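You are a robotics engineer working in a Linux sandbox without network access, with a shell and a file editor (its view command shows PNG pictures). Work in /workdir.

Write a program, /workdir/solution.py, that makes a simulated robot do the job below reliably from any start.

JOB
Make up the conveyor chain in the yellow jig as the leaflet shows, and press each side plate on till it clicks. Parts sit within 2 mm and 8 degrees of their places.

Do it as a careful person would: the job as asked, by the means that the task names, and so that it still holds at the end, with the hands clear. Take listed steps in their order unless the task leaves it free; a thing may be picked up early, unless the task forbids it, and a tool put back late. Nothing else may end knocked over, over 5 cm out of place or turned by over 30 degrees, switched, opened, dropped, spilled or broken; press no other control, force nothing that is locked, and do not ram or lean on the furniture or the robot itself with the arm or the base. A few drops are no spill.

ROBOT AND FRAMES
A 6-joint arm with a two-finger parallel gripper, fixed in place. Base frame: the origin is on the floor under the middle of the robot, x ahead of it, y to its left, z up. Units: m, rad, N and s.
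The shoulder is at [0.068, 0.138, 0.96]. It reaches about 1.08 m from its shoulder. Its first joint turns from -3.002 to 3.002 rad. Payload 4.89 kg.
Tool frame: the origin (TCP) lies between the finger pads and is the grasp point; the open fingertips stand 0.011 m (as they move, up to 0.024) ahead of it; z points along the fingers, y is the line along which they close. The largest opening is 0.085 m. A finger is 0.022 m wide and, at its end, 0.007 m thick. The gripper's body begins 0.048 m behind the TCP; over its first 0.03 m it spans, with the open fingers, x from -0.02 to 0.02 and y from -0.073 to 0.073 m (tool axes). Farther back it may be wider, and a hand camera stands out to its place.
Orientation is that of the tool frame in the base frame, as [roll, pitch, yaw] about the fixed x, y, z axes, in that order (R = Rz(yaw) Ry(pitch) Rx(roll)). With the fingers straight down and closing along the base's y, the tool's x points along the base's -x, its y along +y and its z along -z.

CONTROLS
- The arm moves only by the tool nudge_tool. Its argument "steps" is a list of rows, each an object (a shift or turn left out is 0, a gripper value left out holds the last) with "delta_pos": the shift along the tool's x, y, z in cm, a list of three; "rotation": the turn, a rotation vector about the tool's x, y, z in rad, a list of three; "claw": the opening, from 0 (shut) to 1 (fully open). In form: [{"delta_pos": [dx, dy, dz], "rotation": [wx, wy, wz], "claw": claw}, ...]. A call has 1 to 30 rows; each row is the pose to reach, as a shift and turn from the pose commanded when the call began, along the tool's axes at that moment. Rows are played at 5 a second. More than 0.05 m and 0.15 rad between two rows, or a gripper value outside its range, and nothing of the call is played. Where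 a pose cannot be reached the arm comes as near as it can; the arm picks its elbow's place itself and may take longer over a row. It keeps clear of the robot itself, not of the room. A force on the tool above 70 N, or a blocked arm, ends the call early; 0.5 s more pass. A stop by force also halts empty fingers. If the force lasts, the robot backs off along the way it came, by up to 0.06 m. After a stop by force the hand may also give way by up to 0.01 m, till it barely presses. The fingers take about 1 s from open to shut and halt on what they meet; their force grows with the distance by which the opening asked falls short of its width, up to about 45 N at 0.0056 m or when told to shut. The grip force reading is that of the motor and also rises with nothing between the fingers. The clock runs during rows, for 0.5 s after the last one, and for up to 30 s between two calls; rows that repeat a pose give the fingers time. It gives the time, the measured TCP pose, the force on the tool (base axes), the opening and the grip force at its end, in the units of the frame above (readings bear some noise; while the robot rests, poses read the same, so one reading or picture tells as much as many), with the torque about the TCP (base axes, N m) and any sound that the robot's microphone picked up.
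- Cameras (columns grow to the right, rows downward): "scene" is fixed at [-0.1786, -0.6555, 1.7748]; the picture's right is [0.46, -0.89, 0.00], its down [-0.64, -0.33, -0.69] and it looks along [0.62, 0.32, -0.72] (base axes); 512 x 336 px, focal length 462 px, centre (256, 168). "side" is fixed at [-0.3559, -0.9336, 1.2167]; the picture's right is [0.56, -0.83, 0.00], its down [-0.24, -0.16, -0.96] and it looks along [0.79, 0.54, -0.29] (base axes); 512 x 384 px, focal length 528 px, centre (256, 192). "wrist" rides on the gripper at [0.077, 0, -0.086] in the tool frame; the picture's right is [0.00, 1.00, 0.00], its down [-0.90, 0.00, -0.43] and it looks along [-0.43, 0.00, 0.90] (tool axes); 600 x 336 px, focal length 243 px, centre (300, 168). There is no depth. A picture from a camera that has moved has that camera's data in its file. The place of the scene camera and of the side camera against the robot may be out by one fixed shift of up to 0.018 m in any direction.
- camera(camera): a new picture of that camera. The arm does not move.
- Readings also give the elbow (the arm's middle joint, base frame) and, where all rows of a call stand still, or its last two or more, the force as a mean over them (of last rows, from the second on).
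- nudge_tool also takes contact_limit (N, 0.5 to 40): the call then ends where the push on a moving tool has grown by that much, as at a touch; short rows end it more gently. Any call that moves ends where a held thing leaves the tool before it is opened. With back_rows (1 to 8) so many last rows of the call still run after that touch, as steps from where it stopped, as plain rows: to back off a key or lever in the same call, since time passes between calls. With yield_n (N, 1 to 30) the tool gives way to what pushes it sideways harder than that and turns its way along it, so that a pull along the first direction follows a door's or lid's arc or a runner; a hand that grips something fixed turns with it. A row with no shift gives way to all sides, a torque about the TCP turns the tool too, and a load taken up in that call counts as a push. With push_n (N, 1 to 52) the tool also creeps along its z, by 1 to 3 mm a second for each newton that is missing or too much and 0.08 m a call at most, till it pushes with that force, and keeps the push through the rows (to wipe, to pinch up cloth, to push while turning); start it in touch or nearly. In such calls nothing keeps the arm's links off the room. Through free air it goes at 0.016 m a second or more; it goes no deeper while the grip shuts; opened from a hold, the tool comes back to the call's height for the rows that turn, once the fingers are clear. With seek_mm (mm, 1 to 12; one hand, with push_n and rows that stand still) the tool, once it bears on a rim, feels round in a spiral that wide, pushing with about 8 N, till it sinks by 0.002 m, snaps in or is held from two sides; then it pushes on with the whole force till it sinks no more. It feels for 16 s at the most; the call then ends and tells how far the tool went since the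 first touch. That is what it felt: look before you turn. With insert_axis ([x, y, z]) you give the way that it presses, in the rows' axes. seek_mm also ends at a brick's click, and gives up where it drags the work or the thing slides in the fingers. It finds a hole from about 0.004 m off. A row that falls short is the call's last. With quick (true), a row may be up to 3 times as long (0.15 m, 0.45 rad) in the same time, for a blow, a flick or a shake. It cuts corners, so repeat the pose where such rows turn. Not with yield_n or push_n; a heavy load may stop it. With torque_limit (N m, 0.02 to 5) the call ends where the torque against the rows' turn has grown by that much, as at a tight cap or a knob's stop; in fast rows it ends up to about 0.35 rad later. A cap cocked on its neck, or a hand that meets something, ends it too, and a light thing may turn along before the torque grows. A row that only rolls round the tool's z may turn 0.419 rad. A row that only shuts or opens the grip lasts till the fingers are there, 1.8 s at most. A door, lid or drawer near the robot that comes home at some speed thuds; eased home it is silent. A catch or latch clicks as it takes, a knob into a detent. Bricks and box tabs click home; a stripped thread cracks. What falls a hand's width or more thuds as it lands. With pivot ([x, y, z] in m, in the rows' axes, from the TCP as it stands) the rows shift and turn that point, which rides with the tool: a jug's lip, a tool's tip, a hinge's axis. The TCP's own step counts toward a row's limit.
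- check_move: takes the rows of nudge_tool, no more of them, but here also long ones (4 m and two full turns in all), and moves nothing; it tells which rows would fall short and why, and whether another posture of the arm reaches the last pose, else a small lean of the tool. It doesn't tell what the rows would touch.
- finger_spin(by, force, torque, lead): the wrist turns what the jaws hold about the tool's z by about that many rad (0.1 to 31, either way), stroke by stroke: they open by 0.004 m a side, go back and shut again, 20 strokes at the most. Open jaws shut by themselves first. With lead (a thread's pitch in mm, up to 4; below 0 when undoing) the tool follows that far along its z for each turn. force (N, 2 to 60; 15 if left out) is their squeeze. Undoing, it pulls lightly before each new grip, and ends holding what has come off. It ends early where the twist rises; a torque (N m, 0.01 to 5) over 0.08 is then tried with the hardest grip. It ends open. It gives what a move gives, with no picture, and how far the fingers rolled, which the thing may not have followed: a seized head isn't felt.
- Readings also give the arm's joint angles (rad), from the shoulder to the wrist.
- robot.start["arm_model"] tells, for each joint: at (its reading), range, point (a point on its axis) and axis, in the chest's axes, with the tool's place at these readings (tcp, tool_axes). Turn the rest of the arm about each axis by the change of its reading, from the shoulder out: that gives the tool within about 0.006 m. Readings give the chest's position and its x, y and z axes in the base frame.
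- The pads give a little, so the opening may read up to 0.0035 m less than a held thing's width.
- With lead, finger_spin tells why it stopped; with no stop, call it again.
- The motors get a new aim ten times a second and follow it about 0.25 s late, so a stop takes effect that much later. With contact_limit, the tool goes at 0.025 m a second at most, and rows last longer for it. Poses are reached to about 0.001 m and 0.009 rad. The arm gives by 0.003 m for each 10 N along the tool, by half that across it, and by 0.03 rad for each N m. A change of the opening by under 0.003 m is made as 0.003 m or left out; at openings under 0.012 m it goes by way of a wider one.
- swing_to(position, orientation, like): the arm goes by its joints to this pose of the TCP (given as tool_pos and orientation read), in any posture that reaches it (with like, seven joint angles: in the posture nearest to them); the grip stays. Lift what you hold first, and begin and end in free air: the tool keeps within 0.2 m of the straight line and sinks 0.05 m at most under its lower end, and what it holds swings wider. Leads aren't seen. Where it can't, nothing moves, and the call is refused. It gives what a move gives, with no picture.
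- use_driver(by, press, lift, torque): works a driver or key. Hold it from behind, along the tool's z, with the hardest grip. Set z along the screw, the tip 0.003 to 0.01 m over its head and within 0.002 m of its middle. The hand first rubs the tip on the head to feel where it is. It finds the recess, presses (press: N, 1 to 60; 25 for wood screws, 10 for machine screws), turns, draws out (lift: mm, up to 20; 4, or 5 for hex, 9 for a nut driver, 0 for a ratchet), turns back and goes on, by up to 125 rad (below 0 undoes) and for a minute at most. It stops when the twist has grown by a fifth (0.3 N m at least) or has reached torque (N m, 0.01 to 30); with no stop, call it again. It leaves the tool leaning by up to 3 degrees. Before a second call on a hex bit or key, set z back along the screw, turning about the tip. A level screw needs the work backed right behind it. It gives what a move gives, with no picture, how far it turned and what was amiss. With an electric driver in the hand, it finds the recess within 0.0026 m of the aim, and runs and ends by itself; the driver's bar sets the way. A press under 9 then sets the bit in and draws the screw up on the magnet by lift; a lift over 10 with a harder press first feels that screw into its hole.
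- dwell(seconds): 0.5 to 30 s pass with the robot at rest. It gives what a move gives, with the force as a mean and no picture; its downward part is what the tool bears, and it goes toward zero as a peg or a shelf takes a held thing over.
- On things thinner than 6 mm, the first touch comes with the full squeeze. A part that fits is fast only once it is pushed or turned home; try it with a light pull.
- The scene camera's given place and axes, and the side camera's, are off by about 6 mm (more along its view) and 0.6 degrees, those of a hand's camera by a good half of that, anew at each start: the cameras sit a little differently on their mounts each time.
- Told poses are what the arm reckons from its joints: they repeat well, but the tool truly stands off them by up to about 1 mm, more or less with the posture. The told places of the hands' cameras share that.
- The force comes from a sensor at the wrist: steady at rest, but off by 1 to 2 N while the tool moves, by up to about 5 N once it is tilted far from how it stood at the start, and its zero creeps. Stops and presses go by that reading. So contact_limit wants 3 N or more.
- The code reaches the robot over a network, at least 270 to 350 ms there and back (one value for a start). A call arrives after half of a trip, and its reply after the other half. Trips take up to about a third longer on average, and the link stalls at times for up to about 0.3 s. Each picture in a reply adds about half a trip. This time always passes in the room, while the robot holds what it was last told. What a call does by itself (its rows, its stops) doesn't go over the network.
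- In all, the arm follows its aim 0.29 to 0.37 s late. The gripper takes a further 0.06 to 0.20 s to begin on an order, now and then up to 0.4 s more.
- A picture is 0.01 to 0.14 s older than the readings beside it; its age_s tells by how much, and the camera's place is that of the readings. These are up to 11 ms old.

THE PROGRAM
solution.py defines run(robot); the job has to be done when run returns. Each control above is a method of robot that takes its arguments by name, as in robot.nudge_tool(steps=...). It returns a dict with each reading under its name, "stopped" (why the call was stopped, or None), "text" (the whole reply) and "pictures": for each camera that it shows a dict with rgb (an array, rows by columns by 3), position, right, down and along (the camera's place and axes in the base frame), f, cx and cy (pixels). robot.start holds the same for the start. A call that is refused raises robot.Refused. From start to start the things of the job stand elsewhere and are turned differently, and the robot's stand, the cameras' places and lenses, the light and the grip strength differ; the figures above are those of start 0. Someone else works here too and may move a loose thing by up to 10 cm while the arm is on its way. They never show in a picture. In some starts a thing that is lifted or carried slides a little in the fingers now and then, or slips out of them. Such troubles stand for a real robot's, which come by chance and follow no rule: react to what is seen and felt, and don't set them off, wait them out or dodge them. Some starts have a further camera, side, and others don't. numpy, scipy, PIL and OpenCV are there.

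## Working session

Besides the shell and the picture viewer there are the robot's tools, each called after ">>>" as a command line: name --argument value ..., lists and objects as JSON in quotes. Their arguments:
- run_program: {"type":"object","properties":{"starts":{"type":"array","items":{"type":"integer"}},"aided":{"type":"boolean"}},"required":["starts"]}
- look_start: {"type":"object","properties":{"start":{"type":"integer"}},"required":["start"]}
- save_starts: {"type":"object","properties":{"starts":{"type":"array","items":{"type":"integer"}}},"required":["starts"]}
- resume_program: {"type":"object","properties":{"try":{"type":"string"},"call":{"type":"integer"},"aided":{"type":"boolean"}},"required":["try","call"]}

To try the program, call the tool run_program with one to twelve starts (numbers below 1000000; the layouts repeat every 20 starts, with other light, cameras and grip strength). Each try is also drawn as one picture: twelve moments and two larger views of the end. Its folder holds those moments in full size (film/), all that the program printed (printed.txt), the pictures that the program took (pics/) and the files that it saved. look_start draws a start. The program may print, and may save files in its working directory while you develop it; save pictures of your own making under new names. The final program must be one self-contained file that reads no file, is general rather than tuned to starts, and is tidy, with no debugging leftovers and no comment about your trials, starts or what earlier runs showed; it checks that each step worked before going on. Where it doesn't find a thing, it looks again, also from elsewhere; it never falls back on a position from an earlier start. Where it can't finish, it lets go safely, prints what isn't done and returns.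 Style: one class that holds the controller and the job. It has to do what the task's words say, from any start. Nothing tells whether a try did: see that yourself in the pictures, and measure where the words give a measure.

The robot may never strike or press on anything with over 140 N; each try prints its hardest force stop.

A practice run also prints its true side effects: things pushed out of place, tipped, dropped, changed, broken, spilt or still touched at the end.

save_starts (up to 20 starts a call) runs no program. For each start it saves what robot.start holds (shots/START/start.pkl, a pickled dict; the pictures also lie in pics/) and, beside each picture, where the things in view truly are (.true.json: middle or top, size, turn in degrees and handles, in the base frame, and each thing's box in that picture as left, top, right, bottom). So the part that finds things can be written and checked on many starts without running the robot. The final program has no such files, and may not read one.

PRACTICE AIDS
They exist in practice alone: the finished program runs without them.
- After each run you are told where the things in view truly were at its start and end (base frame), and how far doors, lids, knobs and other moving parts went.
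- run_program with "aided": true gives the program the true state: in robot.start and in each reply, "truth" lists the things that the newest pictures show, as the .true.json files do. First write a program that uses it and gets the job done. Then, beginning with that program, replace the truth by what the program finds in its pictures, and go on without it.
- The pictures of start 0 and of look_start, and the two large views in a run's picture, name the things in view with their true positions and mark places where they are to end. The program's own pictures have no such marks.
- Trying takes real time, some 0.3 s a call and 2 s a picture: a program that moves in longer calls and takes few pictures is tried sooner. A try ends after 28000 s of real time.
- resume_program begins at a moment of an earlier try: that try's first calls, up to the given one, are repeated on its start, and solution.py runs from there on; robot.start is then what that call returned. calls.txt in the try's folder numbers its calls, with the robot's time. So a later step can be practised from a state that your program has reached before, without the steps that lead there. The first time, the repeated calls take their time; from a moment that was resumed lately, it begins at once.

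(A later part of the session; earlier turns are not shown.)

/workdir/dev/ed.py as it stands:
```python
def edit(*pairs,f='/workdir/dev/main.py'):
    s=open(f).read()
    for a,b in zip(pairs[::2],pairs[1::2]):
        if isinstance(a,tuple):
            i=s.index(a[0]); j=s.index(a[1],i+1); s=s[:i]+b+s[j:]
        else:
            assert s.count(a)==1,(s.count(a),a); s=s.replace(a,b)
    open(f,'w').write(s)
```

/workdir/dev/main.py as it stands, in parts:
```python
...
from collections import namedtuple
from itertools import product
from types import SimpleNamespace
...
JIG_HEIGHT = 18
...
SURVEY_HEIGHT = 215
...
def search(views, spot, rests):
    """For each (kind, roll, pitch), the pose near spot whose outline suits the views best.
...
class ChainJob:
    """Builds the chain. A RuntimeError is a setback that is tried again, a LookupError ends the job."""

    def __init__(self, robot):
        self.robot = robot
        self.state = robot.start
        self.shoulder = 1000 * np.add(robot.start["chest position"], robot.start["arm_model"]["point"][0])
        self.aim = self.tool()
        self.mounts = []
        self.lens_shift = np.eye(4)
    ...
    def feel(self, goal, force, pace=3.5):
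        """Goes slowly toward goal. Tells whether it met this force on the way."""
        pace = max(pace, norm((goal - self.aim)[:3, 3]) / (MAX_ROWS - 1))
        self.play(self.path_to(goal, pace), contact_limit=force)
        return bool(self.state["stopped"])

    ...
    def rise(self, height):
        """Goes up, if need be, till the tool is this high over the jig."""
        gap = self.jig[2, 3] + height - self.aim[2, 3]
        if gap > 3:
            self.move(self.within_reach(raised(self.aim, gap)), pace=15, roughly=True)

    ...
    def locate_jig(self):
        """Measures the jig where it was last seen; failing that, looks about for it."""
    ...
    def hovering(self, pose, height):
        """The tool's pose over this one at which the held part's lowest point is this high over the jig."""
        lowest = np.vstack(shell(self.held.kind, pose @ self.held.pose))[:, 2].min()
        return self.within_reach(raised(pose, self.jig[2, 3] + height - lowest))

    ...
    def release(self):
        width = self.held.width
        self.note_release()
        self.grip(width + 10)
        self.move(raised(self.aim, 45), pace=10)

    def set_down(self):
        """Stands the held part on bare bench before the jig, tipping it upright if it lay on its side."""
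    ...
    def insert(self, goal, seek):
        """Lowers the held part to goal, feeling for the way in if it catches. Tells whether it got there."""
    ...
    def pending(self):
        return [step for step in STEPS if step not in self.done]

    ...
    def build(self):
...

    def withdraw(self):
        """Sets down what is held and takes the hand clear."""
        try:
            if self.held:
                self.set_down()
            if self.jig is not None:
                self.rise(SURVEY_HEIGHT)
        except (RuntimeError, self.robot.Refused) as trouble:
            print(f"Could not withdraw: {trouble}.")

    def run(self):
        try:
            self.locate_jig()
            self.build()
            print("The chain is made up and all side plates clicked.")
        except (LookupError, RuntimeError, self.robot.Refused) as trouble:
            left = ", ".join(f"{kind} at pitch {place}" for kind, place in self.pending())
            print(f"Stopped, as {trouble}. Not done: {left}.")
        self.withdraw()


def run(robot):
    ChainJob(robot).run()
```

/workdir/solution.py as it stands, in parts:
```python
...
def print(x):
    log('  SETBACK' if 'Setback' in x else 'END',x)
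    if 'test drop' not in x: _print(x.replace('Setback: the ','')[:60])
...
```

>>> run_program --starts '[71,72,73,74,75,77,78,79,80,81,83,85]' --aided true

```text
start 71: the program ran to its end; ended at 652 s after 350 calls; force stops 0; side effects: none; picture: runs/024_start71/film.png
truly, at the start (base frame, m): chain jig middle [0.474, 0.516, 0.757], turned -45.0 degrees; pin link middle [0.21, 0.631, 0.775], turned -46.0 degrees; pin link middle [0.272, 0.689, 0.775], turned -46.0 degrees; pin link middle [0.333, 0.748, 0.775], turned -46.0 degrees; roller link middle [0.092, 0.698, 0.762], turned -101.0 degrees; roller link middle [0.239, 0.789, 0.762], turned -46.0 degrees; roller link middle [0.762, 0.192, 0.75], turned 21.0 degrees; roller link middle [0.718, 0.275, 0.762], turned -46.0 degrees; side plate middle [0.559, 0.253, 0.766], turned -46.0 degrees; side plate middle [0.62, 0.312, 0.766], turned -46.0 degrees; side plate middle [0.681, 0.371, 0.766], turned -46.0 degrees; parts board middle [0.651, 0.28, 0.752], turned -46.0 degrees
truly, at the end (base frame, m): chain jig middle [0.474, 0.516, 0.757], turned -45.0 degrees; pin link middle [0.42, 0.57, 0.77], turned -45.0 degrees; pin link middle [0.474, 0.516, 0.77], turned -45.0 degrees; pin link middle [0.528, 0.462, 0.77], turned -45.0 degrees; roller link middle [0.501, 0.489, 0.768], turned 135.0 degrees; roller link middle [0.447, 0.543, 0.768], turned 136.0 degrees; roller link middle [0.555, 0.435, 0.768], turned -45.0 degrees; roller link middle [0.393, 0.597, 0.768], turned 136.0 degrees; side plate middle [0.528, 0.462, 0.779], turned -45.0 degrees; side plate middle [0.42, 0.57, 0.779], turned 135.0 degrees; side plate middle [0.474, 0.516, 0.779], turned -45.0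 degrees; parts board middle [0.651, 0.28, 0.752], turned -46.0 degrees; chain leaflet middle [0.736, 0.721, 0.873], turned -54.0 degrees; parts board middle [0.241, 0.722, 0.75], turned -46.0 degrees
roller link slipped out of the fingers.
roller link slipped out of the fingers.
The chain is made up and all side plates clicked.

start 72: the program ran to its end; ended at 724 s after 384 calls; force stops 0; side effects: none; picture: runs/024_start72/film.png
truly, at the start (base frame, m): chain jig middle [0.474, 0.375, 0.757], turned -45.0 degrees; pin link middle [0.188, 0.494, 0.775], turned -55.0 degrees; pin link middle [0.257, 0.544, 0.775], turned -55.0 degrees; pin link middle [0.326, 0.593, 0.775], turned -55.0 degrees; roller link middle [0.432, 0.573, 0.75], turned 165.0 degrees; roller link middle [0.239, 0.647, 0.762], turned -55.0 degrees; roller link middle [0.727, 0.271, 0.757], turned 55.0 degrees; roller link middle [0.737, 0.127, 0.762], turned -39.0 degrees; side plate middle [0.581, 0.087, 0.766], turned -39.0 degrees; side plate middle [0.635, 0.152, 0.766], turned -39.0 degrees; side plate middle [0.689, 0.218, 0.766], turned -39.0 degrees; parts board middle [0.669, 0.124, 0.752], turned -39.0 degrees
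truly, at the end (base frame, m): chain jig middle [0.474, 0.375, 0.757], turned -45.0 degrees; pin link middle [0.42, 0.429, 0.77], turned -45.0 degrees; pin link middle [0.528, 0.321, 0.77], turned -45.0 degrees; pin link middle [0.474, 0.375, 0.77], turned -45.0 degrees; roller link middle [0.447, 0.402, 0.768], turned 135.0 degrees; roller link middle [0.393, 0.456, 0.768], turned 136.0 degrees; roller link middle [0.501, 0.348, 0.768], turned 135.0 degrees; roller link middle [0.555, 0.294, 0.768], turned -46.0 degrees; side plate middle [0.528, 0.321, 0.779], turned -45.0 degrees; side plate middle [0.474, 0.375, 0.779], turned -45.0 degrees; side plate middle [0.42, 0.429, 0.779], turned -45.0 degrees; parts board middle [0.669, 0.124, 0.752], turned -39.0 degrees; chain leaflet middle [0.694, 0.621, 0.873], turned -53.0 degrees
pin link slipped out of the fingers.
pin link slipped out of the fingers.
roller link slipped out of the fingers.
roller link slipped out of the fingers.
The chain is made up and all side plates clicked.

start 73: the program ran to its end; ended at 707 s after 360 calls; force stops 0; side effects: none; picture: runs/024_start73/film.png
truly, at the start (base frame, m): chain jig middle [0.474, 0.516, 0.757], turned -45.0 degrees; pin link middle [0.229, 0.638, 0.775], turned -42.0 degrees; pin link middle [0.286, 0.701, 0.775], turned -42.0 degrees; pin link middle [0.342, 0.765, 0.775], turned -42.0 degrees; roller link middle [0.185, 0.767, 0.762], turned 135.0 degrees; roller link middle [0.245, 0.798, 0.762], turned -42.0 degrees; roller link middle [0.451, 0.424, 0.75], turned 162.0 degrees; roller link middle [0.738, 0.274, 0.762], turned -48.0 degrees; side plate middle [0.578, 0.258, 0.766], turned -48.0 degrees; side plate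 middle [0.641, 0.315, 0.766], turned -48.0 degrees; side plate middle [0.704, 0.372, 0.766], turned -48.0 degrees
truly, at the end (base frame, m): chain jig middle [0.474, 0.516, 0.757], turned -45.0 degrees; pin link middle [0.42, 0.57, 0.77], turned -45.0 degrees; pin link middle [0.474, 0.517, 0.77], turned -45.0 degrees; pin link middle [0.528, 0.463, 0.77], turned -45.0 degrees; roller link middle [0.501, 0.49, 0.768], turned 135.0 degrees; roller link middle [0.447, 0.544, 0.768], turned 135.0 degrees; roller link middle [0.393, 0.597, 0.768], turned -44.0 degrees; roller link middle [0.555, 0.436, 0.768], turned -46.0 degrees; side plate middle [0.528, 0.463, 0.779], turned -45.0 degrees; side plate middle [0.42, 0.57, 0.779], turned 135.0 degrees; side plate middle [0.474, 0.517, 0.779], turned -45.0 degrees; parts board middle [0.671, 0.281, 0.752], turned -48.0 degrees; chain leaflet middle [0.693, 0.745, 0.873], turned -49.0 degrees; parts board middle [0.252, 0.731, 0.75], turned -42.0 degrees
fingers missed the roller link.
roller link slipped out of the fingers.
The chain is made up and all side plates clicked.

start 74: the program ran to its end; ended at 567 s after 308 calls; force stops 0; side effects: none; picture: runs/024_start74/film.png
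truly, at the start (base frame, m): chain jig middle [0.438, 0.481, 0.757], turned -45.0 degrees; pin link middle [0.17, 0.592, 0.775], turned -47.0 degrees; pin link middle [0.232, 0.65, 0.775], turned -47.0 degrees; pin link middle [0.294, 0.708, 0.775], turned -47.0 degrees; roller link middle [0.224, 0.546, 0.75], turned -149.0 degrees; roller link middle [0.2, 0.75, 0.762], turned -47.0 degrees; roller link middle [0.434, 0.289, 0.75], turned 63.0 degrees; roller link middle [0.692, 0.247, 0.762], turned -41.0 degrees; side plate middle [0.535, 0.212, 0.766], turned -41.0 degrees; side plate middle [0.591, 0.276, 0.766], turned -41.0 degrees; side plate middle [0.647, 0.34, 0.766], turned -41.0 degrees; parts board middle [0.625, 0.246, 0.752], turned -41.0 degrees
truly, at the end (base frame, m): chain jig middle [0.438, 0.481, 0.757], turned -45.0 degrees; pin link middle [0.385, 0.535, 0.77], turned -45.0 degrees; pin link middle [0.438, 0.481, 0.77], turned -45.0 degrees; pin link middle [0.492, 0.427, 0.77], turned -45.0 degrees; roller link middle [0.411, 0.508, 0.768], turned 135.0 degrees; roller link middle [0.465, 0.454, 0.768], turned 135.0 degrees; roller link middle [0.358, 0.562, 0.768], turned 136.0 degrees; roller link middle [0.519, 0.4, 0.768], turned -46.0 degrees; side plate middle [0.492, 0.427, 0.779], turned -45.0 degrees; side plate middle [0.438, 0.481, 0.779], turned -45.0 degrees; side plate middle [0.385, 0.535, 0.779], turned 135.0 degrees; parts board middle [0.625, 0.246, 0.752], turned -41.0 degrees; chain leaflet middle [0.694, 0.685, 0.873], turned -34.0 degrees; parts board middle [0.202, 0.683, 0.75], turned -47.0 degrees
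The chain is made up and all side plates clicked.

start 75: the program ran to its end; ended at 539 s after 302 calls; force stops 0; side effects: none; picture: runs/024_start75/film.png
truly, at the start (base frame, m): chain jig middle [0.438, 0.339, 0.757], turned -45.0 degrees; pin link middle [0.149, 0.46, 0.775], turned -57.0 degrees; pin link middle [0.221, 0.506, 0.775], turned -57.0 degrees; pin link middle [0.292, 0.552, 0.775], turned -57.0 degrees; roller link middle [0.11, 0.38, 0.75], turned 67.0 degrees; roller link middle [0.207, 0.61, 0.762], turned -57.0 degrees; roller link middle [0.694, 0.28, 0.75], turned 113.0 degrees; roller link middle [0.69, 0.11, 0.762], turned -43.0 degrees; side plate middle [0.531, 0.08, 0.766], turned -43.0 degrees; side plate middle [0.59, 0.142, 0.766], turned -43.0 degrees; side plate middle [0.648, 0.204, 0.766], turned -43.0 degrees; parts board middle [0.622, 0.112, 0.752], turned -43.0 degrees
truly, at the end (base frame, m): chain jig middle [0.438, 0.34, 0.757], turned -45.0 degrees; pin link middle [0.384, 0.394, 0.77], turned -45.0 degrees; pin link middle [0.492, 0.285, 0.77], turned -45.0 degrees; pin link middle [0.439, 0.34, 0.77], turned -45.0 degrees; roller link middle [0.465, 0.313, 0.768], turned -45.0 degrees; roller link middle [0.411, 0.367, 0.768], turned 135.0 degrees; roller link middle [0.357, 0.42, 0.768], turned -45.0 degrees; roller link middle [0.519, 0.259, 0.768], turned -45.0 degrees; side plate middle [0.492, 0.285, 0.779], turned -45.0 degrees; side plate middle [0.384, 0.394, 0.779], turned -45.0 degrees; side plate middle [0.439, 0.34, 0.779], turned -45.0 degrees; parts board middle [0.622, 0.112, 0.752], turned -43.0 degrees; chain leaflet middle [0.657, 0.567, 0.873], turned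 -49.0 degrees
The chain is made up and all side plates clicked.

start 77: the program ran to its end; ended at 695 s after 378 calls; force stops 0; side effects: none; picture: runs/024_start77/film.png
truly, at the start (base frame, m): chain jig middle [0.474, 0.445, 0.757], turned -45.0 degrees; pin link middle [0.198, 0.571, 0.775], turned -51.0 degrees; pin link middle [0.265, 0.624, 0.775], turned -51.0 degrees; pin link middle [0.331, 0.677, 0.775], turned -51.0 degrees; roller link middle [0.119, 0.711, 0.757], turned -4.0 degrees; roller link middle [0.24, 0.726, 0.762], turned -51.0 degrees; roller link middle [0.495, 0.16, 0.75], turned 146.0 degrees; roller link middle [0.737, 0.204, 0.762], turned -46.0 degrees; side plate middle [0.578, 0.181, 0.766], turned -46.0 degrees; side plate middle [0.639, 0.24, 0.766], turned -46.0 degrees; side plate middle [0.699, 0.3, 0.766], turned -46.0 degrees; parts board middle [0.236, 0.659, 0.75], turned -51.0 degrees
truly, at the end (base frame, m): chain jig middle [0.474, 0.445, 0.757], turned -45.0 degrees; pin link middle [0.42, 0.5, 0.77], turned -45.0 degrees; pin link middle [0.528, 0.392, 0.77], turned -45.0 degrees; pin link middle [0.474, 0.446, 0.77], turned -45.0 degrees; roller link middle [0.393, 0.527, 0.768], turned -44.0 degrees; roller link middle [0.501, 0.419, 0.768], turned 135.0 degrees; roller link middle [0.447, 0.473, 0.768], turned 135.0 degrees; roller link middle [0.555, 0.365, 0.768], turned -46.0 degrees; side plate middle [0.528, 0.392, 0.779], turned -45.0 degrees; side plate middle [0.42, 0.5, 0.779], turned -45.0 degrees; side plate middle [0.474, 0.446, 0.779], turned -45.0 degrees; parts board middle [0.671, 0.208, 0.752], turned -46.0 degrees; chain leaflet middle [0.709, 0.657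, 0.873], turned -60.0 degrees
pin link slipped out of the fingers.
roller link slipped out of the fingers.
roller link slipped out of the fingers.
The chain is made up and all side plates clicked.

start 78: the program ran to its end; ended at 631 s after 329 calls; force stops 0; side effects: none; picture: runs/024_start78/film.png
truly, at the start (base frame, m): chain jig middle [0.474, 0.446, 0.757], turned -45.0 degrees; pin link middle [0.219, 0.554, 0.775], turned -45.0 degrees; pin link middle [0.28, 0.614, 0.775], turned -45.0 degrees; pin link middle [0.34, 0.673, 0.775], turned -45.0 degrees; roller link middle [0.103, 0.633, 0.762], turned -82.0 degrees; roller link middle [0.245, 0.713, 0.762], turned -45.0 degrees; roller link middle [0.652, 0.393, 0.75], turned 177.0 degrees; roller link middle [0.727, 0.208, 0.762], turned -42.0 degrees; side plate middle [0.57, 0.176, 0.766], turned -42.0 degrees; side plate middle [0.627, 0.239, 0.766], turned -42.0 degrees; side plate middle [0.684, 0.301, 0.766], turned -42.0 degrees; parts board middle [0.66, 0.208, 0.752], turned -42.0 degrees
truly, at the end (base frame, m): chain jig middle [0.474, 0.446, 0.757], turned -45.0 degrees; pin link middle [0.42, 0.5, 0.77], turned -45.0 degrees; pin link middle [0.474, 0.446, 0.77], turned -45.0 degrees; pin link middle [0.528, 0.392, 0.77], turned -45.0 degrees; roller link middle [0.501, 0.419, 0.768], turned 135.0 degrees; roller link middle [0.447, 0.473, 0.768], turned 135.0 degrees; roller link middle [0.393, 0.527, 0.768], turned -44.0 degrees; roller link middle [0.555, 0.365, 0.768], turned -46.0 degrees; side plate middle [0.528, 0.392, 0.779], turned -45.0 degrees; side plate middle [0.474, 0.446, 0.779], turned -45.0 degrees; side plate middle [0.42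, 0.5, 0.779], turned -45.0 degrees; parts board middle [0.66, 0.208, 0.752], turned -42.0 degrees; chain leaflet middle [0.693, 0.668, 0.873], turned -54.0 degrees; parts board middle [0.248, 0.646, 0.75], turned -45.0 degrees
roller link slipped out of the fingers.
The chain is made up and all side plates clicked.

start 79: the program ran to its end; ended at 635 s after 342 calls; force stops 0; side effects: none; picture: runs/024_start79/film.png
truly, at the start (base frame, m): chain jig middle [0.474, 0.446, 0.757], turned -45.0 degrees; pin link middle [0.216, 0.541, 0.775], turned -45.0 degrees; pin link middle [0.276, 0.601, 0.775], turned -45.0 degrees; pin link middle [0.336, 0.661, 0.775], turned -45.0 degrees; roller link middle [0.139, 0.719, 0.75], turned 112.0 degrees; roller link middle [0.24, 0.7, 0.762], turned -45.0 degrees; roller link middle [0.582, 0.455, 0.75], turned -103.0 degrees; roller link middle [0.74, 0.217, 0.762], turned -28.0 degrees; side plate middle [0.595, 0.145, 0.766], turned -28.0 degrees; side plate middle [0.634, 0.221, 0.766], turned -28.0 degrees; side plate middle [0.674, 0.296, 0.766], turned -28.0 degrees; parts board middle [0.674, 0.2, 0.752], turned -28.0 degrees
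truly, at the end (base frame, m): chain jig middle [0.474, 0.446, 0.757], turned -45.0 degrees; pin link middle [0.42, 0.5, 0.77], turned -45.0 degrees; pin link middle [0.474, 0.446, 0.77], turned -45.0 degrees; pin link middle [0.528, 0.392, 0.77], turned -45.0 degrees; roller link middle [0.393, 0.527, 0.768], turned 136.0 degrees; roller link middle [0.501, 0.419, 0.768], turned 135.0 degrees; roller link middle [0.447, 0.473, 0.768], turned 136.0 degrees; roller link middle [0.555, 0.365, 0.768], turned -45.0 degrees; side plate middle [0.528, 0.392, 0.779], turned -45.0 degrees; side plate middle [0.474, 0.446, 0.779], turned -45.0 degrees; side plate middle [0.42, 0.5, 0.779], turned -45.0 degrees; parts board middle [0.674, 0.2, 0.752], turned -28.0 degrees; chain leaflet middle [0.714, 0.66, 0.873], turned -57.0 degrees; parts board middle [0.244, 0.633, 0.75], turned -45.0 degrees
pin link slipped out of the fingers.
fingers missed the roller link.
The chain is made up and all side plates clicked.

start 80: the program ran to its end; ended at 763 s after 398 calls; force stops 0; side effects: none; picture: runs/024_start80/film.png
truly, at the start (base frame, m): chain jig middle [0.728, -0.262, 0.757], turned -135.0 degrees; pin link middle [0.825, -0.004, 0.775], turned -128.0 degrees; pin link middle [0.892, -0.057, 0.775], turned -128.0 degrees; pin link middle [0.959, -0.109, 0.775], turned -128.0 degrees; roller link middle [0.844, 0.075, 0.762], turned -135.0 degrees; roller link middle [0.986, -0.01, 0.762], turned -128.0 degrees; roller link middle [0.402, -0.526, 0.75], turned -49.0 degrees; roller link middle [0.495, -0.516, 0.762], turned -135.0 degrees; side plate middle [0.47, -0.357, 0.766], turned -135.0 degrees; side plate middle [0.53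, -0.417, 0.766], turned -135.0 degrees; side plate middle [0.59, -0.477, 0.766], turned -135.0 degrees; parts board middle [0.92, -0.021, 0.75], turned -128.0 degrees
truly, at the end (base frame, m): chain jig middle [0.728, -0.262, 0.757], turned -135.0 degrees; pin link middle [0.783, -0.208, 0.77], turned -135.0 degrees; pin link middle [0.729, -0.262, 0.77], turned -135.0 degrees; pin link middle [0.675, -0.316, 0.77], turned -135.0 degrees; roller link middle [0.756, -0.235, 0.768], turned -135.0 degrees; roller link middle [0.702, -0.289, 0.768], turned -135.0 degrees; roller link middle [0.647, -0.343, 0.768], turned 45.0 degrees; roller link middle [0.809, -0.181, 0.768], turned 46.0 degrees; side plate middle [0.675, -0.316, 0.779], turned 45.0 degrees; side plate middle [0.783, -0.208, 0.779], turned 45.0 degrees; side plate middle [0.729, -0.262, 0.779], turned 45.0 degrees; parts board middle [0.501, -0.449, 0.752], turned -136.0 degrees; chain leaflet middle [0.953, -0.472, 0.873], turned -125.0 degrees; parts board middle [0.92, -0.021, 0.75], turned -128.0 degrees
roller link is no longer where it was seen.
roller link slipped out of the fingers.
side plate slipped out of the fingers.
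fingers missed the side plate.
The chain is made up and all side plates clicked.

start 81: the program ran to its end; ended at 530 s after 298 calls; force stops 0; side effects: none; picture: runs/024_start81/film.png
truly, at the start (base frame, m): chain jig middle [0.438, 0.339, 0.757], turned -45.0 degrees; pin link middle [0.165, 0.458, 0.775], turned -50.0 degrees; pin link middle [0.23, 0.513, 0.775], turned -50.0 degrees; pin link middle [0.295, 0.568, 0.775], turned -50.0 degrees; roller link middle [0.457, 0.435, 0.75], turned 178.0 degrees; roller link middle [0.203, 0.614, 0.762], turned -50.0 degrees; roller link middle [0.431, 0.224, 0.75], turned -43.0 degrees; roller link middle [0.697, 0.089, 0.762], turned -46.0 degrees; side plate middle [0.537, 0.068, 0.766], turned -46.0 degrees; side plate middle [0.599, 0.127, 0.766], turned -46.0 degrees; side plate middle [0.66, 0.185, 0.766], turned -46.0 degrees; parts board middle [0.201, 0.547, 0.75], turned -50.0 degrees; chain leaflet middle [0.658, 0.569, 0.873], turned -45.0 degrees; red shim bin middle [0.346, 0.912, 0.802], turned -45.0 degrees
truly, at the end (base frame, m): chain jig middle [0.438, 0.34, 0.757], turned -45.0 degrees; pin link middle [0.385, 0.394, 0.77], turned -45.0 degrees; pin link middle [0.439, 0.34, 0.77], turned -45.0 degrees; pin link middle [0.493, 0.286, 0.77], turned -45.0 degrees; roller link middle [0.412, 0.367, 0.768], turned 135.0 degrees; roller link middle [0.466, 0.313, 0.768], turned 135.0 degrees; roller link middle [0.358, 0.421, 0.768], turned -44.0 degrees; roller link middle [0.519, 0.259, 0.768], turned -46.0 degrees; side plate middle [0.493, 0.286, 0.779], turned -45.0 degrees; side plate middle [0.385, 0.394, 0.779], turned -45.0 degrees; side plate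 middle [0.439, 0.34, 0.779], turned -45.0 degrees; parts board middle [0.63, 0.094, 0.752], turned -46.0 degrees; chain leaflet middle [0.658, 0.569, 0.873], turned -45.0 degrees
The chain is made up and all side plates clicked.

start 83: the program ran to its end; ended at 582 s after 297 calls; force stops 0; side effects: none; picture: runs/024_start83/film.png
truly, at the start (base frame, m): chain jig middle [0.474, 0.587, 0.757], turned -45.0 degrees; pin link middle [0.22, 0.686, 0.775], turned -38.0 degrees; pin link middle [0.273, 0.753, 0.775], turned -38.0 degrees; pin link middle [0.326, 0.819, 0.775], turned -38.0 degrees; roller link middle [0.31, 0.545, 0.75], turned 41.0 degrees; roller link middle [0.227, 0.847, 0.762], turned -38.0 degrees; roller link middle [0.382, 0.433, 0.75], turned -94.0 degrees; roller link middle [0.72, 0.322, 0.762], turned -44.0 degrees; side plate middle [0.561, 0.295, 0.766], turned -44.0 degrees; side plate middle [0.62, 0.356, 0.766], turned -44.0 degrees; side plate middle [0.68, 0.417, 0.766], turned -44.0 degrees
truly, at the end (base frame, m): chain jig middle [0.474, 0.587, 0.757], turned -45.0 degrees; pin link middle [0.42, 0.641, 0.77], turned -45.0 degrees; pin link middle [0.474, 0.587, 0.77], turned -45.0 degrees; pin link middle [0.528, 0.533, 0.77], turned -45.0 degrees; roller link middle [0.447, 0.614, 0.768], turned 135.0 degrees; roller link middle [0.501, 0.561, 0.768], turned 135.0 degrees; roller link middle [0.393, 0.668, 0.768], turned -44.0 degrees; roller link middle [0.555, 0.506, 0.768], turned -46.0 degrees; side plate middle [0.528, 0.533, 0.779], turned -45.0 degrees; side plate middle [0.474, 0.587, 0.779], turned -45.0 degrees; side plate middle [0.42, 0.641, 0.779], turned 135.0 degrees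; parts board middle [0.652, 0.324, 0.752], turned -44.0 degrees; chain leaflet middle [0.693, 0.804, 0.873], turned -40.0 degrees; parts board middle [0.238, 0.781, 0.75], turned -38.0 degrees
The chain is made up and all side plates clicked.

start 85: the program ran to its end; ended at 557 s after 298 calls; force stops 0; side effects: none; picture: runs/024_start85/film.png
truly, at the start (base frame, m): chain jig middle [0.474, 0.445, 0.757], turned -45.0 degrees; pin link middle [0.205, 0.561, 0.775], turned -54.0 degrees; pin link middle [0.273, 0.611, 0.775], turned -54.0 degrees; pin link middle [0.342, 0.661, 0.775], turned -54.0 degrees; roller link middle [0.487, 0.548, 0.75], turned -3.0 degrees; roller link middle [0.254, 0.714, 0.762], turned -54.0 degrees; roller link middle [0.472, 0.238, 0.75], turned -57.0 degrees; roller link middle [0.72, 0.199, 0.762], turned -45.0 degrees; side plate middle [0.561, 0.175, 0.766], turned -45.0 degrees; side plate middle [0.621, 0.235, 0.766], turned -45.0 degrees; side plate middle [0.682, 0.295, 0.766], turned -45.0 degrees; parts board middle [0.653, 0.203, 0.752], turned -45.0 degrees
truly, at the end (base frame, m): chain jig middle [0.474, 0.445, 0.757], turned -45.0 degrees; pin link middle [0.42, 0.5, 0.77], turned -45.0 degrees; pin link middle [0.528, 0.392, 0.77], turned -45.0 degrees; pin link middle [0.474, 0.446, 0.77], turned -45.0 degrees; roller link middle [0.447, 0.473, 0.768], turned -45.0 degrees; roller link middle [0.501, 0.419, 0.768], turned 135.0 degrees; roller link middle [0.393, 0.527, 0.768], turned 136.0 degrees; roller link middle [0.555, 0.365, 0.768], turned -46.0 degrees; side plate middle [0.528, 0.392, 0.779], turned -45.0 degrees; side plate middle [0.474, 0.446, 0.779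], turned -45.0 degrees; side plate middle [0.42, 0.5, 0.779], turned -45.0 degrees; parts board middle [0.653, 0.203, 0.752], turned -45.0 degrees; chain leaflet middle [0.696, 0.665, 0.873], turned -52.0 degrees; parts board middle [0.247, 0.647, 0.75], turned -54.0 degrees
The chain is made up and all side plates clicked.
```

```bash
cd /workdir/dev; python rep.py 024 | sed 's/END The chain.*/OK/'; for s in 73 79 80; do echo == $s; grep -B5 -A5 "missed" ../runs/024_start$s/dbg.txt | cut -c1-200; done
```

```text
024_start71 jigq 0.96 spots 10.0 ev 49.36 chk 0.62 sit 0.69 nan snap [30, 30, 30]
     S | | | held#48T | | | !slipped 0 S !slipped | | | | OK
024_start72 jigq 0.91 spots 10.0 ev 54.53 chk 0.78 sit 0.77 nan snap [30, 30, 30]
     S | | !slipped !slipped | t15 dn !slipped 0 S | !slipped | | | | | | OK
024_start73 jigq 0.99 spots 10.0 ev 52.57 chk 0.66 sit 0.71 nan snap [30, 30, 30]
     S | | | | | !missed 0 S !slipped t90 dn | | | | | OK
024_start74 jigq 0.94 spots 10.0 ev 52.91 chk 0.79 sit 0.76 nan snap [30, 30, 30]
     S | | | | | | | | | | OK
024_start75 jigq 0.92 spots 10.0 ev 57.15 chk 0.73 sit 0.75 nan snap [30, 15, 30]
     S | | | | | | | | | | OK
024_start77 jigq 0.98 spots 10.0 ev 48.88 chk 0.65 sit 0.75 nan snap [30, 15, 15]
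     S !slipped | | | !slipped 0 S t21 dn !slipped | dn | | | | | | OK
024_start78 jigq 0.93 spots 10.0 ev 56.89 chk 0.76 sit 0.75 nan snap [30, 15, 30]
     S | held#30T | | | | !slipped t90 dn | | | | | OK
024_start79 jigq 0.99 spots 10.0 ev 50.81 chk 0.63 sit 0.68 nan snap [30, 30, 15]
     S | !slipped | | !missed 0 S | | | | | | | OK
024_start80 jigq 0.94 spots 10.0 ev 50.79 chk 0.01 sit 0.7 nan snap [30, 30, 15]
     S | | dn | | !longer 0 S | !slipped | | !slipped t20 dn !missed | | | OK
024_start81 jigq 0.97 spots 10.0 ev 51.68 chk 0.78 sit 0.75 nan snap [30, 30, 30]
     S | | | | | | | | | | OK
024_start83 jigq 0.89 spots 10.0 ev 56.05 chk 0.74 sit 0.74 nan snap [30, 30, 15]
     S | | | | | | | | | | OK
024_start85 jigq 0.98 spots 10.0 ev 53.22 chk 0.76 sit 0.74 nan snap [15, 30, 30]
     S | | | | | | | | | | OK
== 73
  sits 55 True 0.72 [-0.71 -0.65  0.02  0.45  0.33  0.06] TRUE rol d=[-0.38 -0.62 -0.38] yaw-0.0 tilt0
DONE roller link -1 304.50
  inspect 57 [-384.  -26.] roller link [-381.7  -26.5   -6.6    0.     0.   179.8] q 0.81 ev 75.73 br 0.27 TRUE rol d=[-0.3   0.1   0.23] yaw0.2 tilt0
  grasp w 18 aside 0 lean 0.00 bite 8 roll 1.12 stretch 668.62
  pick check 0.70 [ 0.22  0.06 -0.19] open 30.80
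  SETBACK Setback: the fingers missed the roller link.
  inspect 60 [-382.  -26.] NONE
survey 6 [(-257, -86, ''), (263, 62, ''), (-333, -104, 'd'), (358, 16, 'd'), (258, -23, ''), (255, -108, '')]
  inspect 71 [-333. -105.] roller link [-331.1 -105.3   -5.5   -0.     0.   177.4] q 0.80 ev 74.57 br 0.35 TRUE rol d=[ 0.25 -0.22 -0.88] yaw-0.4 tilt0
  grasp w 18 aside 0 lean 0.00 bite 8 roll 1.09 stretch 573.96
  pick check 0.69 [-0.04  0.05  0.12] open 17.60
== 79
  sits 47 True 0.79 [-0.23  0.11 -0.39 -0.38  0.22  0.18] TRUE pin d=[-0.46  0.13 -0.24] yaw0.0 tilt0
DONE pin link 2 227.70
  inspect 49 [67. 80.] roller link [ 70.1  83.3 -18.4   0.   -0.  121.9] q 0.70 ev 57.69 br 0.40 TRUE rol d=[ 0.23 -0.06  1.2 ] yaw0.1 tilt0
  grasp w 18 aside 0 lean 0.00 bite 8 roll 0.82 stretch 581.07
  pick check 0.71 [-0.09  0.33  0.17] open 30.80
  SETBACK Setback: the fingers missed the roller link.
  inspect 52 [70. 83.] NONE
survey 9 [(-248, 52, ''), (-426, -41, 'd'), (13, 106, 'd'), (245, 37, ''), (349, 27, 'd'), (-347, 16, 'd'), (270, -44, ''), (298, -125, ''), (-251, -114, '')]
  inspect 63 [-427.  -42.] roller link [-429.9  -43.3  -18.5    0.    -0.   157. ] q 0.73 ev 65.93 br 0.31 TRUE rol d=[-0.15 -0.    1.21] yaw-0.0 tilt0
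  grasp w 18 aside 0 lean 0.00 bite 8 roll 0.68 stretch 612.66
  pick check 0.75 [-0.03 -0.   -0.19] open 17.80
== 80
      call 561.70 {'contact_limit': 4} row 19: the force on the tool changed by as much as was asked; t None [-0.8, -0.4, 0.5] 
  inspect 96 [  -0. -110.] side plate [   0.4 -111.7  -16.9   -0.    -0.   -75.2] q 0.96 ev 58.36 br 1.48 TRUE sid d=[ 0.03  0.08 -0.19] yaw0.2 tilt0
  grasp w 18 aside 0 lean 0.00 bite 5 roll -0.01 stretch 503.91
      call 580.90 {'contact_limit': 5} row 16: the force on the tool changed by as much as was asked; t None [-0.6, -0.8, 1.4] 
  pick check 0.97 [ 0.03  0.09 -0.04] open 30.70
  SETBACK Setback: the fingers missed the side plate.
  inspect 99 [   0. -112.] side plate [  -8.2 -113.4  -17.4   -0.    -0.   -76. ] q 0.95 ev 57.70 br 1.45 TRUE sid d=[-0.25  0.32  0.31] yaw-0.1 tilt0
  grasp w 18 aside 0 lean 0.00 bite 5 roll -0.03 stretch 506.45
      call 602.10 {'contact_limit': 5} row 16: the force on the tool changed by as much as was asked; t None [-0.3, -0.1, 0.9] 
  pick check 0.96 [-0.06  0.05  0.04] open 18.00
  held 101 True [-0.02 -0.1  -0.    0.    0.   -0.17] open 18.00 TRUE sid d=[ 0.78 -0.09 -0.34] yaw0.4 tilt0
```

```bash
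cd /workdir/dev && cat > q.py <<'E'
from ed import edit
edit(
("    def withdraw(self):","def run(robot)"),
'''    def withdraw(self):
        """Sets down what is held, on the spot if it cannot be taken before the jig, and takes the hand clear."""
        with suppress(RuntimeError, self.robot.Refused):
            if self.held:
                self.set_down()
        with suppress(RuntimeError, self.robot.Refused):
            if self.held:
                self.feel(self.hovering(self.aim, -JIG_HEIGHT - 4), 4)
                self.release()
        with suppress(RuntimeError, self.robot.Refused):
            if self.jig is not None:
                self.rise(SURVEY_HEIGHT)

    def run(self):
        try:
            self.locate_jig()
            self.build()
            print("The chain is made up and all side plates clicked.")
        except Exception as trouble:
            left = ", ".join(f"{kind} at pitch {place}" for kind, place in self.pending())
            print(f"Stopped, as {trouble}. Not done: {left}.")
        self.withdraw()


''',
"from itertools import product","from contextlib import suppress\nfrom itertools import product",
'a LookupError ends the job."""','any other error ends the job."""')
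import ast,re,collections
s=open('main.py').read(); t=ast.parse(s)
names=[n.name for n in ast.walk(t) if isinstance(n,ast.FunctionDef)]+[x.id for n in t.body if isinstance(n,ast.Assign) for x in ast.walk(n.targets[0]) if isinstance(x,ast.Name)]
print('unused',[n for n in names if len(re.findall(r'\b'+n+r'\b',s))<2])
print('long',[(i+1,len(l)) for i,l in enumerate(s.split('\n')) if len(l)>120])
print([l.strip() for l in s.split('\n') if re.search(r'truth|open\(|pickle|print\(',l)])
E
python q.py && cp main.py ../solution.py && cp main.py main_v4.py && python -c "import sys; sys.path.insert(0,'..'); import solution" && tail -5 ../solution.py
```

```text
unused ['__init__']
long []
['print(f"Setback: {setback}.")', 'print(f"Setback: {setback}.")', 'print("The chain is made up and all side plates clicked.")', 'print(f"Stopped, as {trouble}. Not done: {left}.")']
        self.withdraw()


def run(robot):
    ChainJob(robot).run()
```

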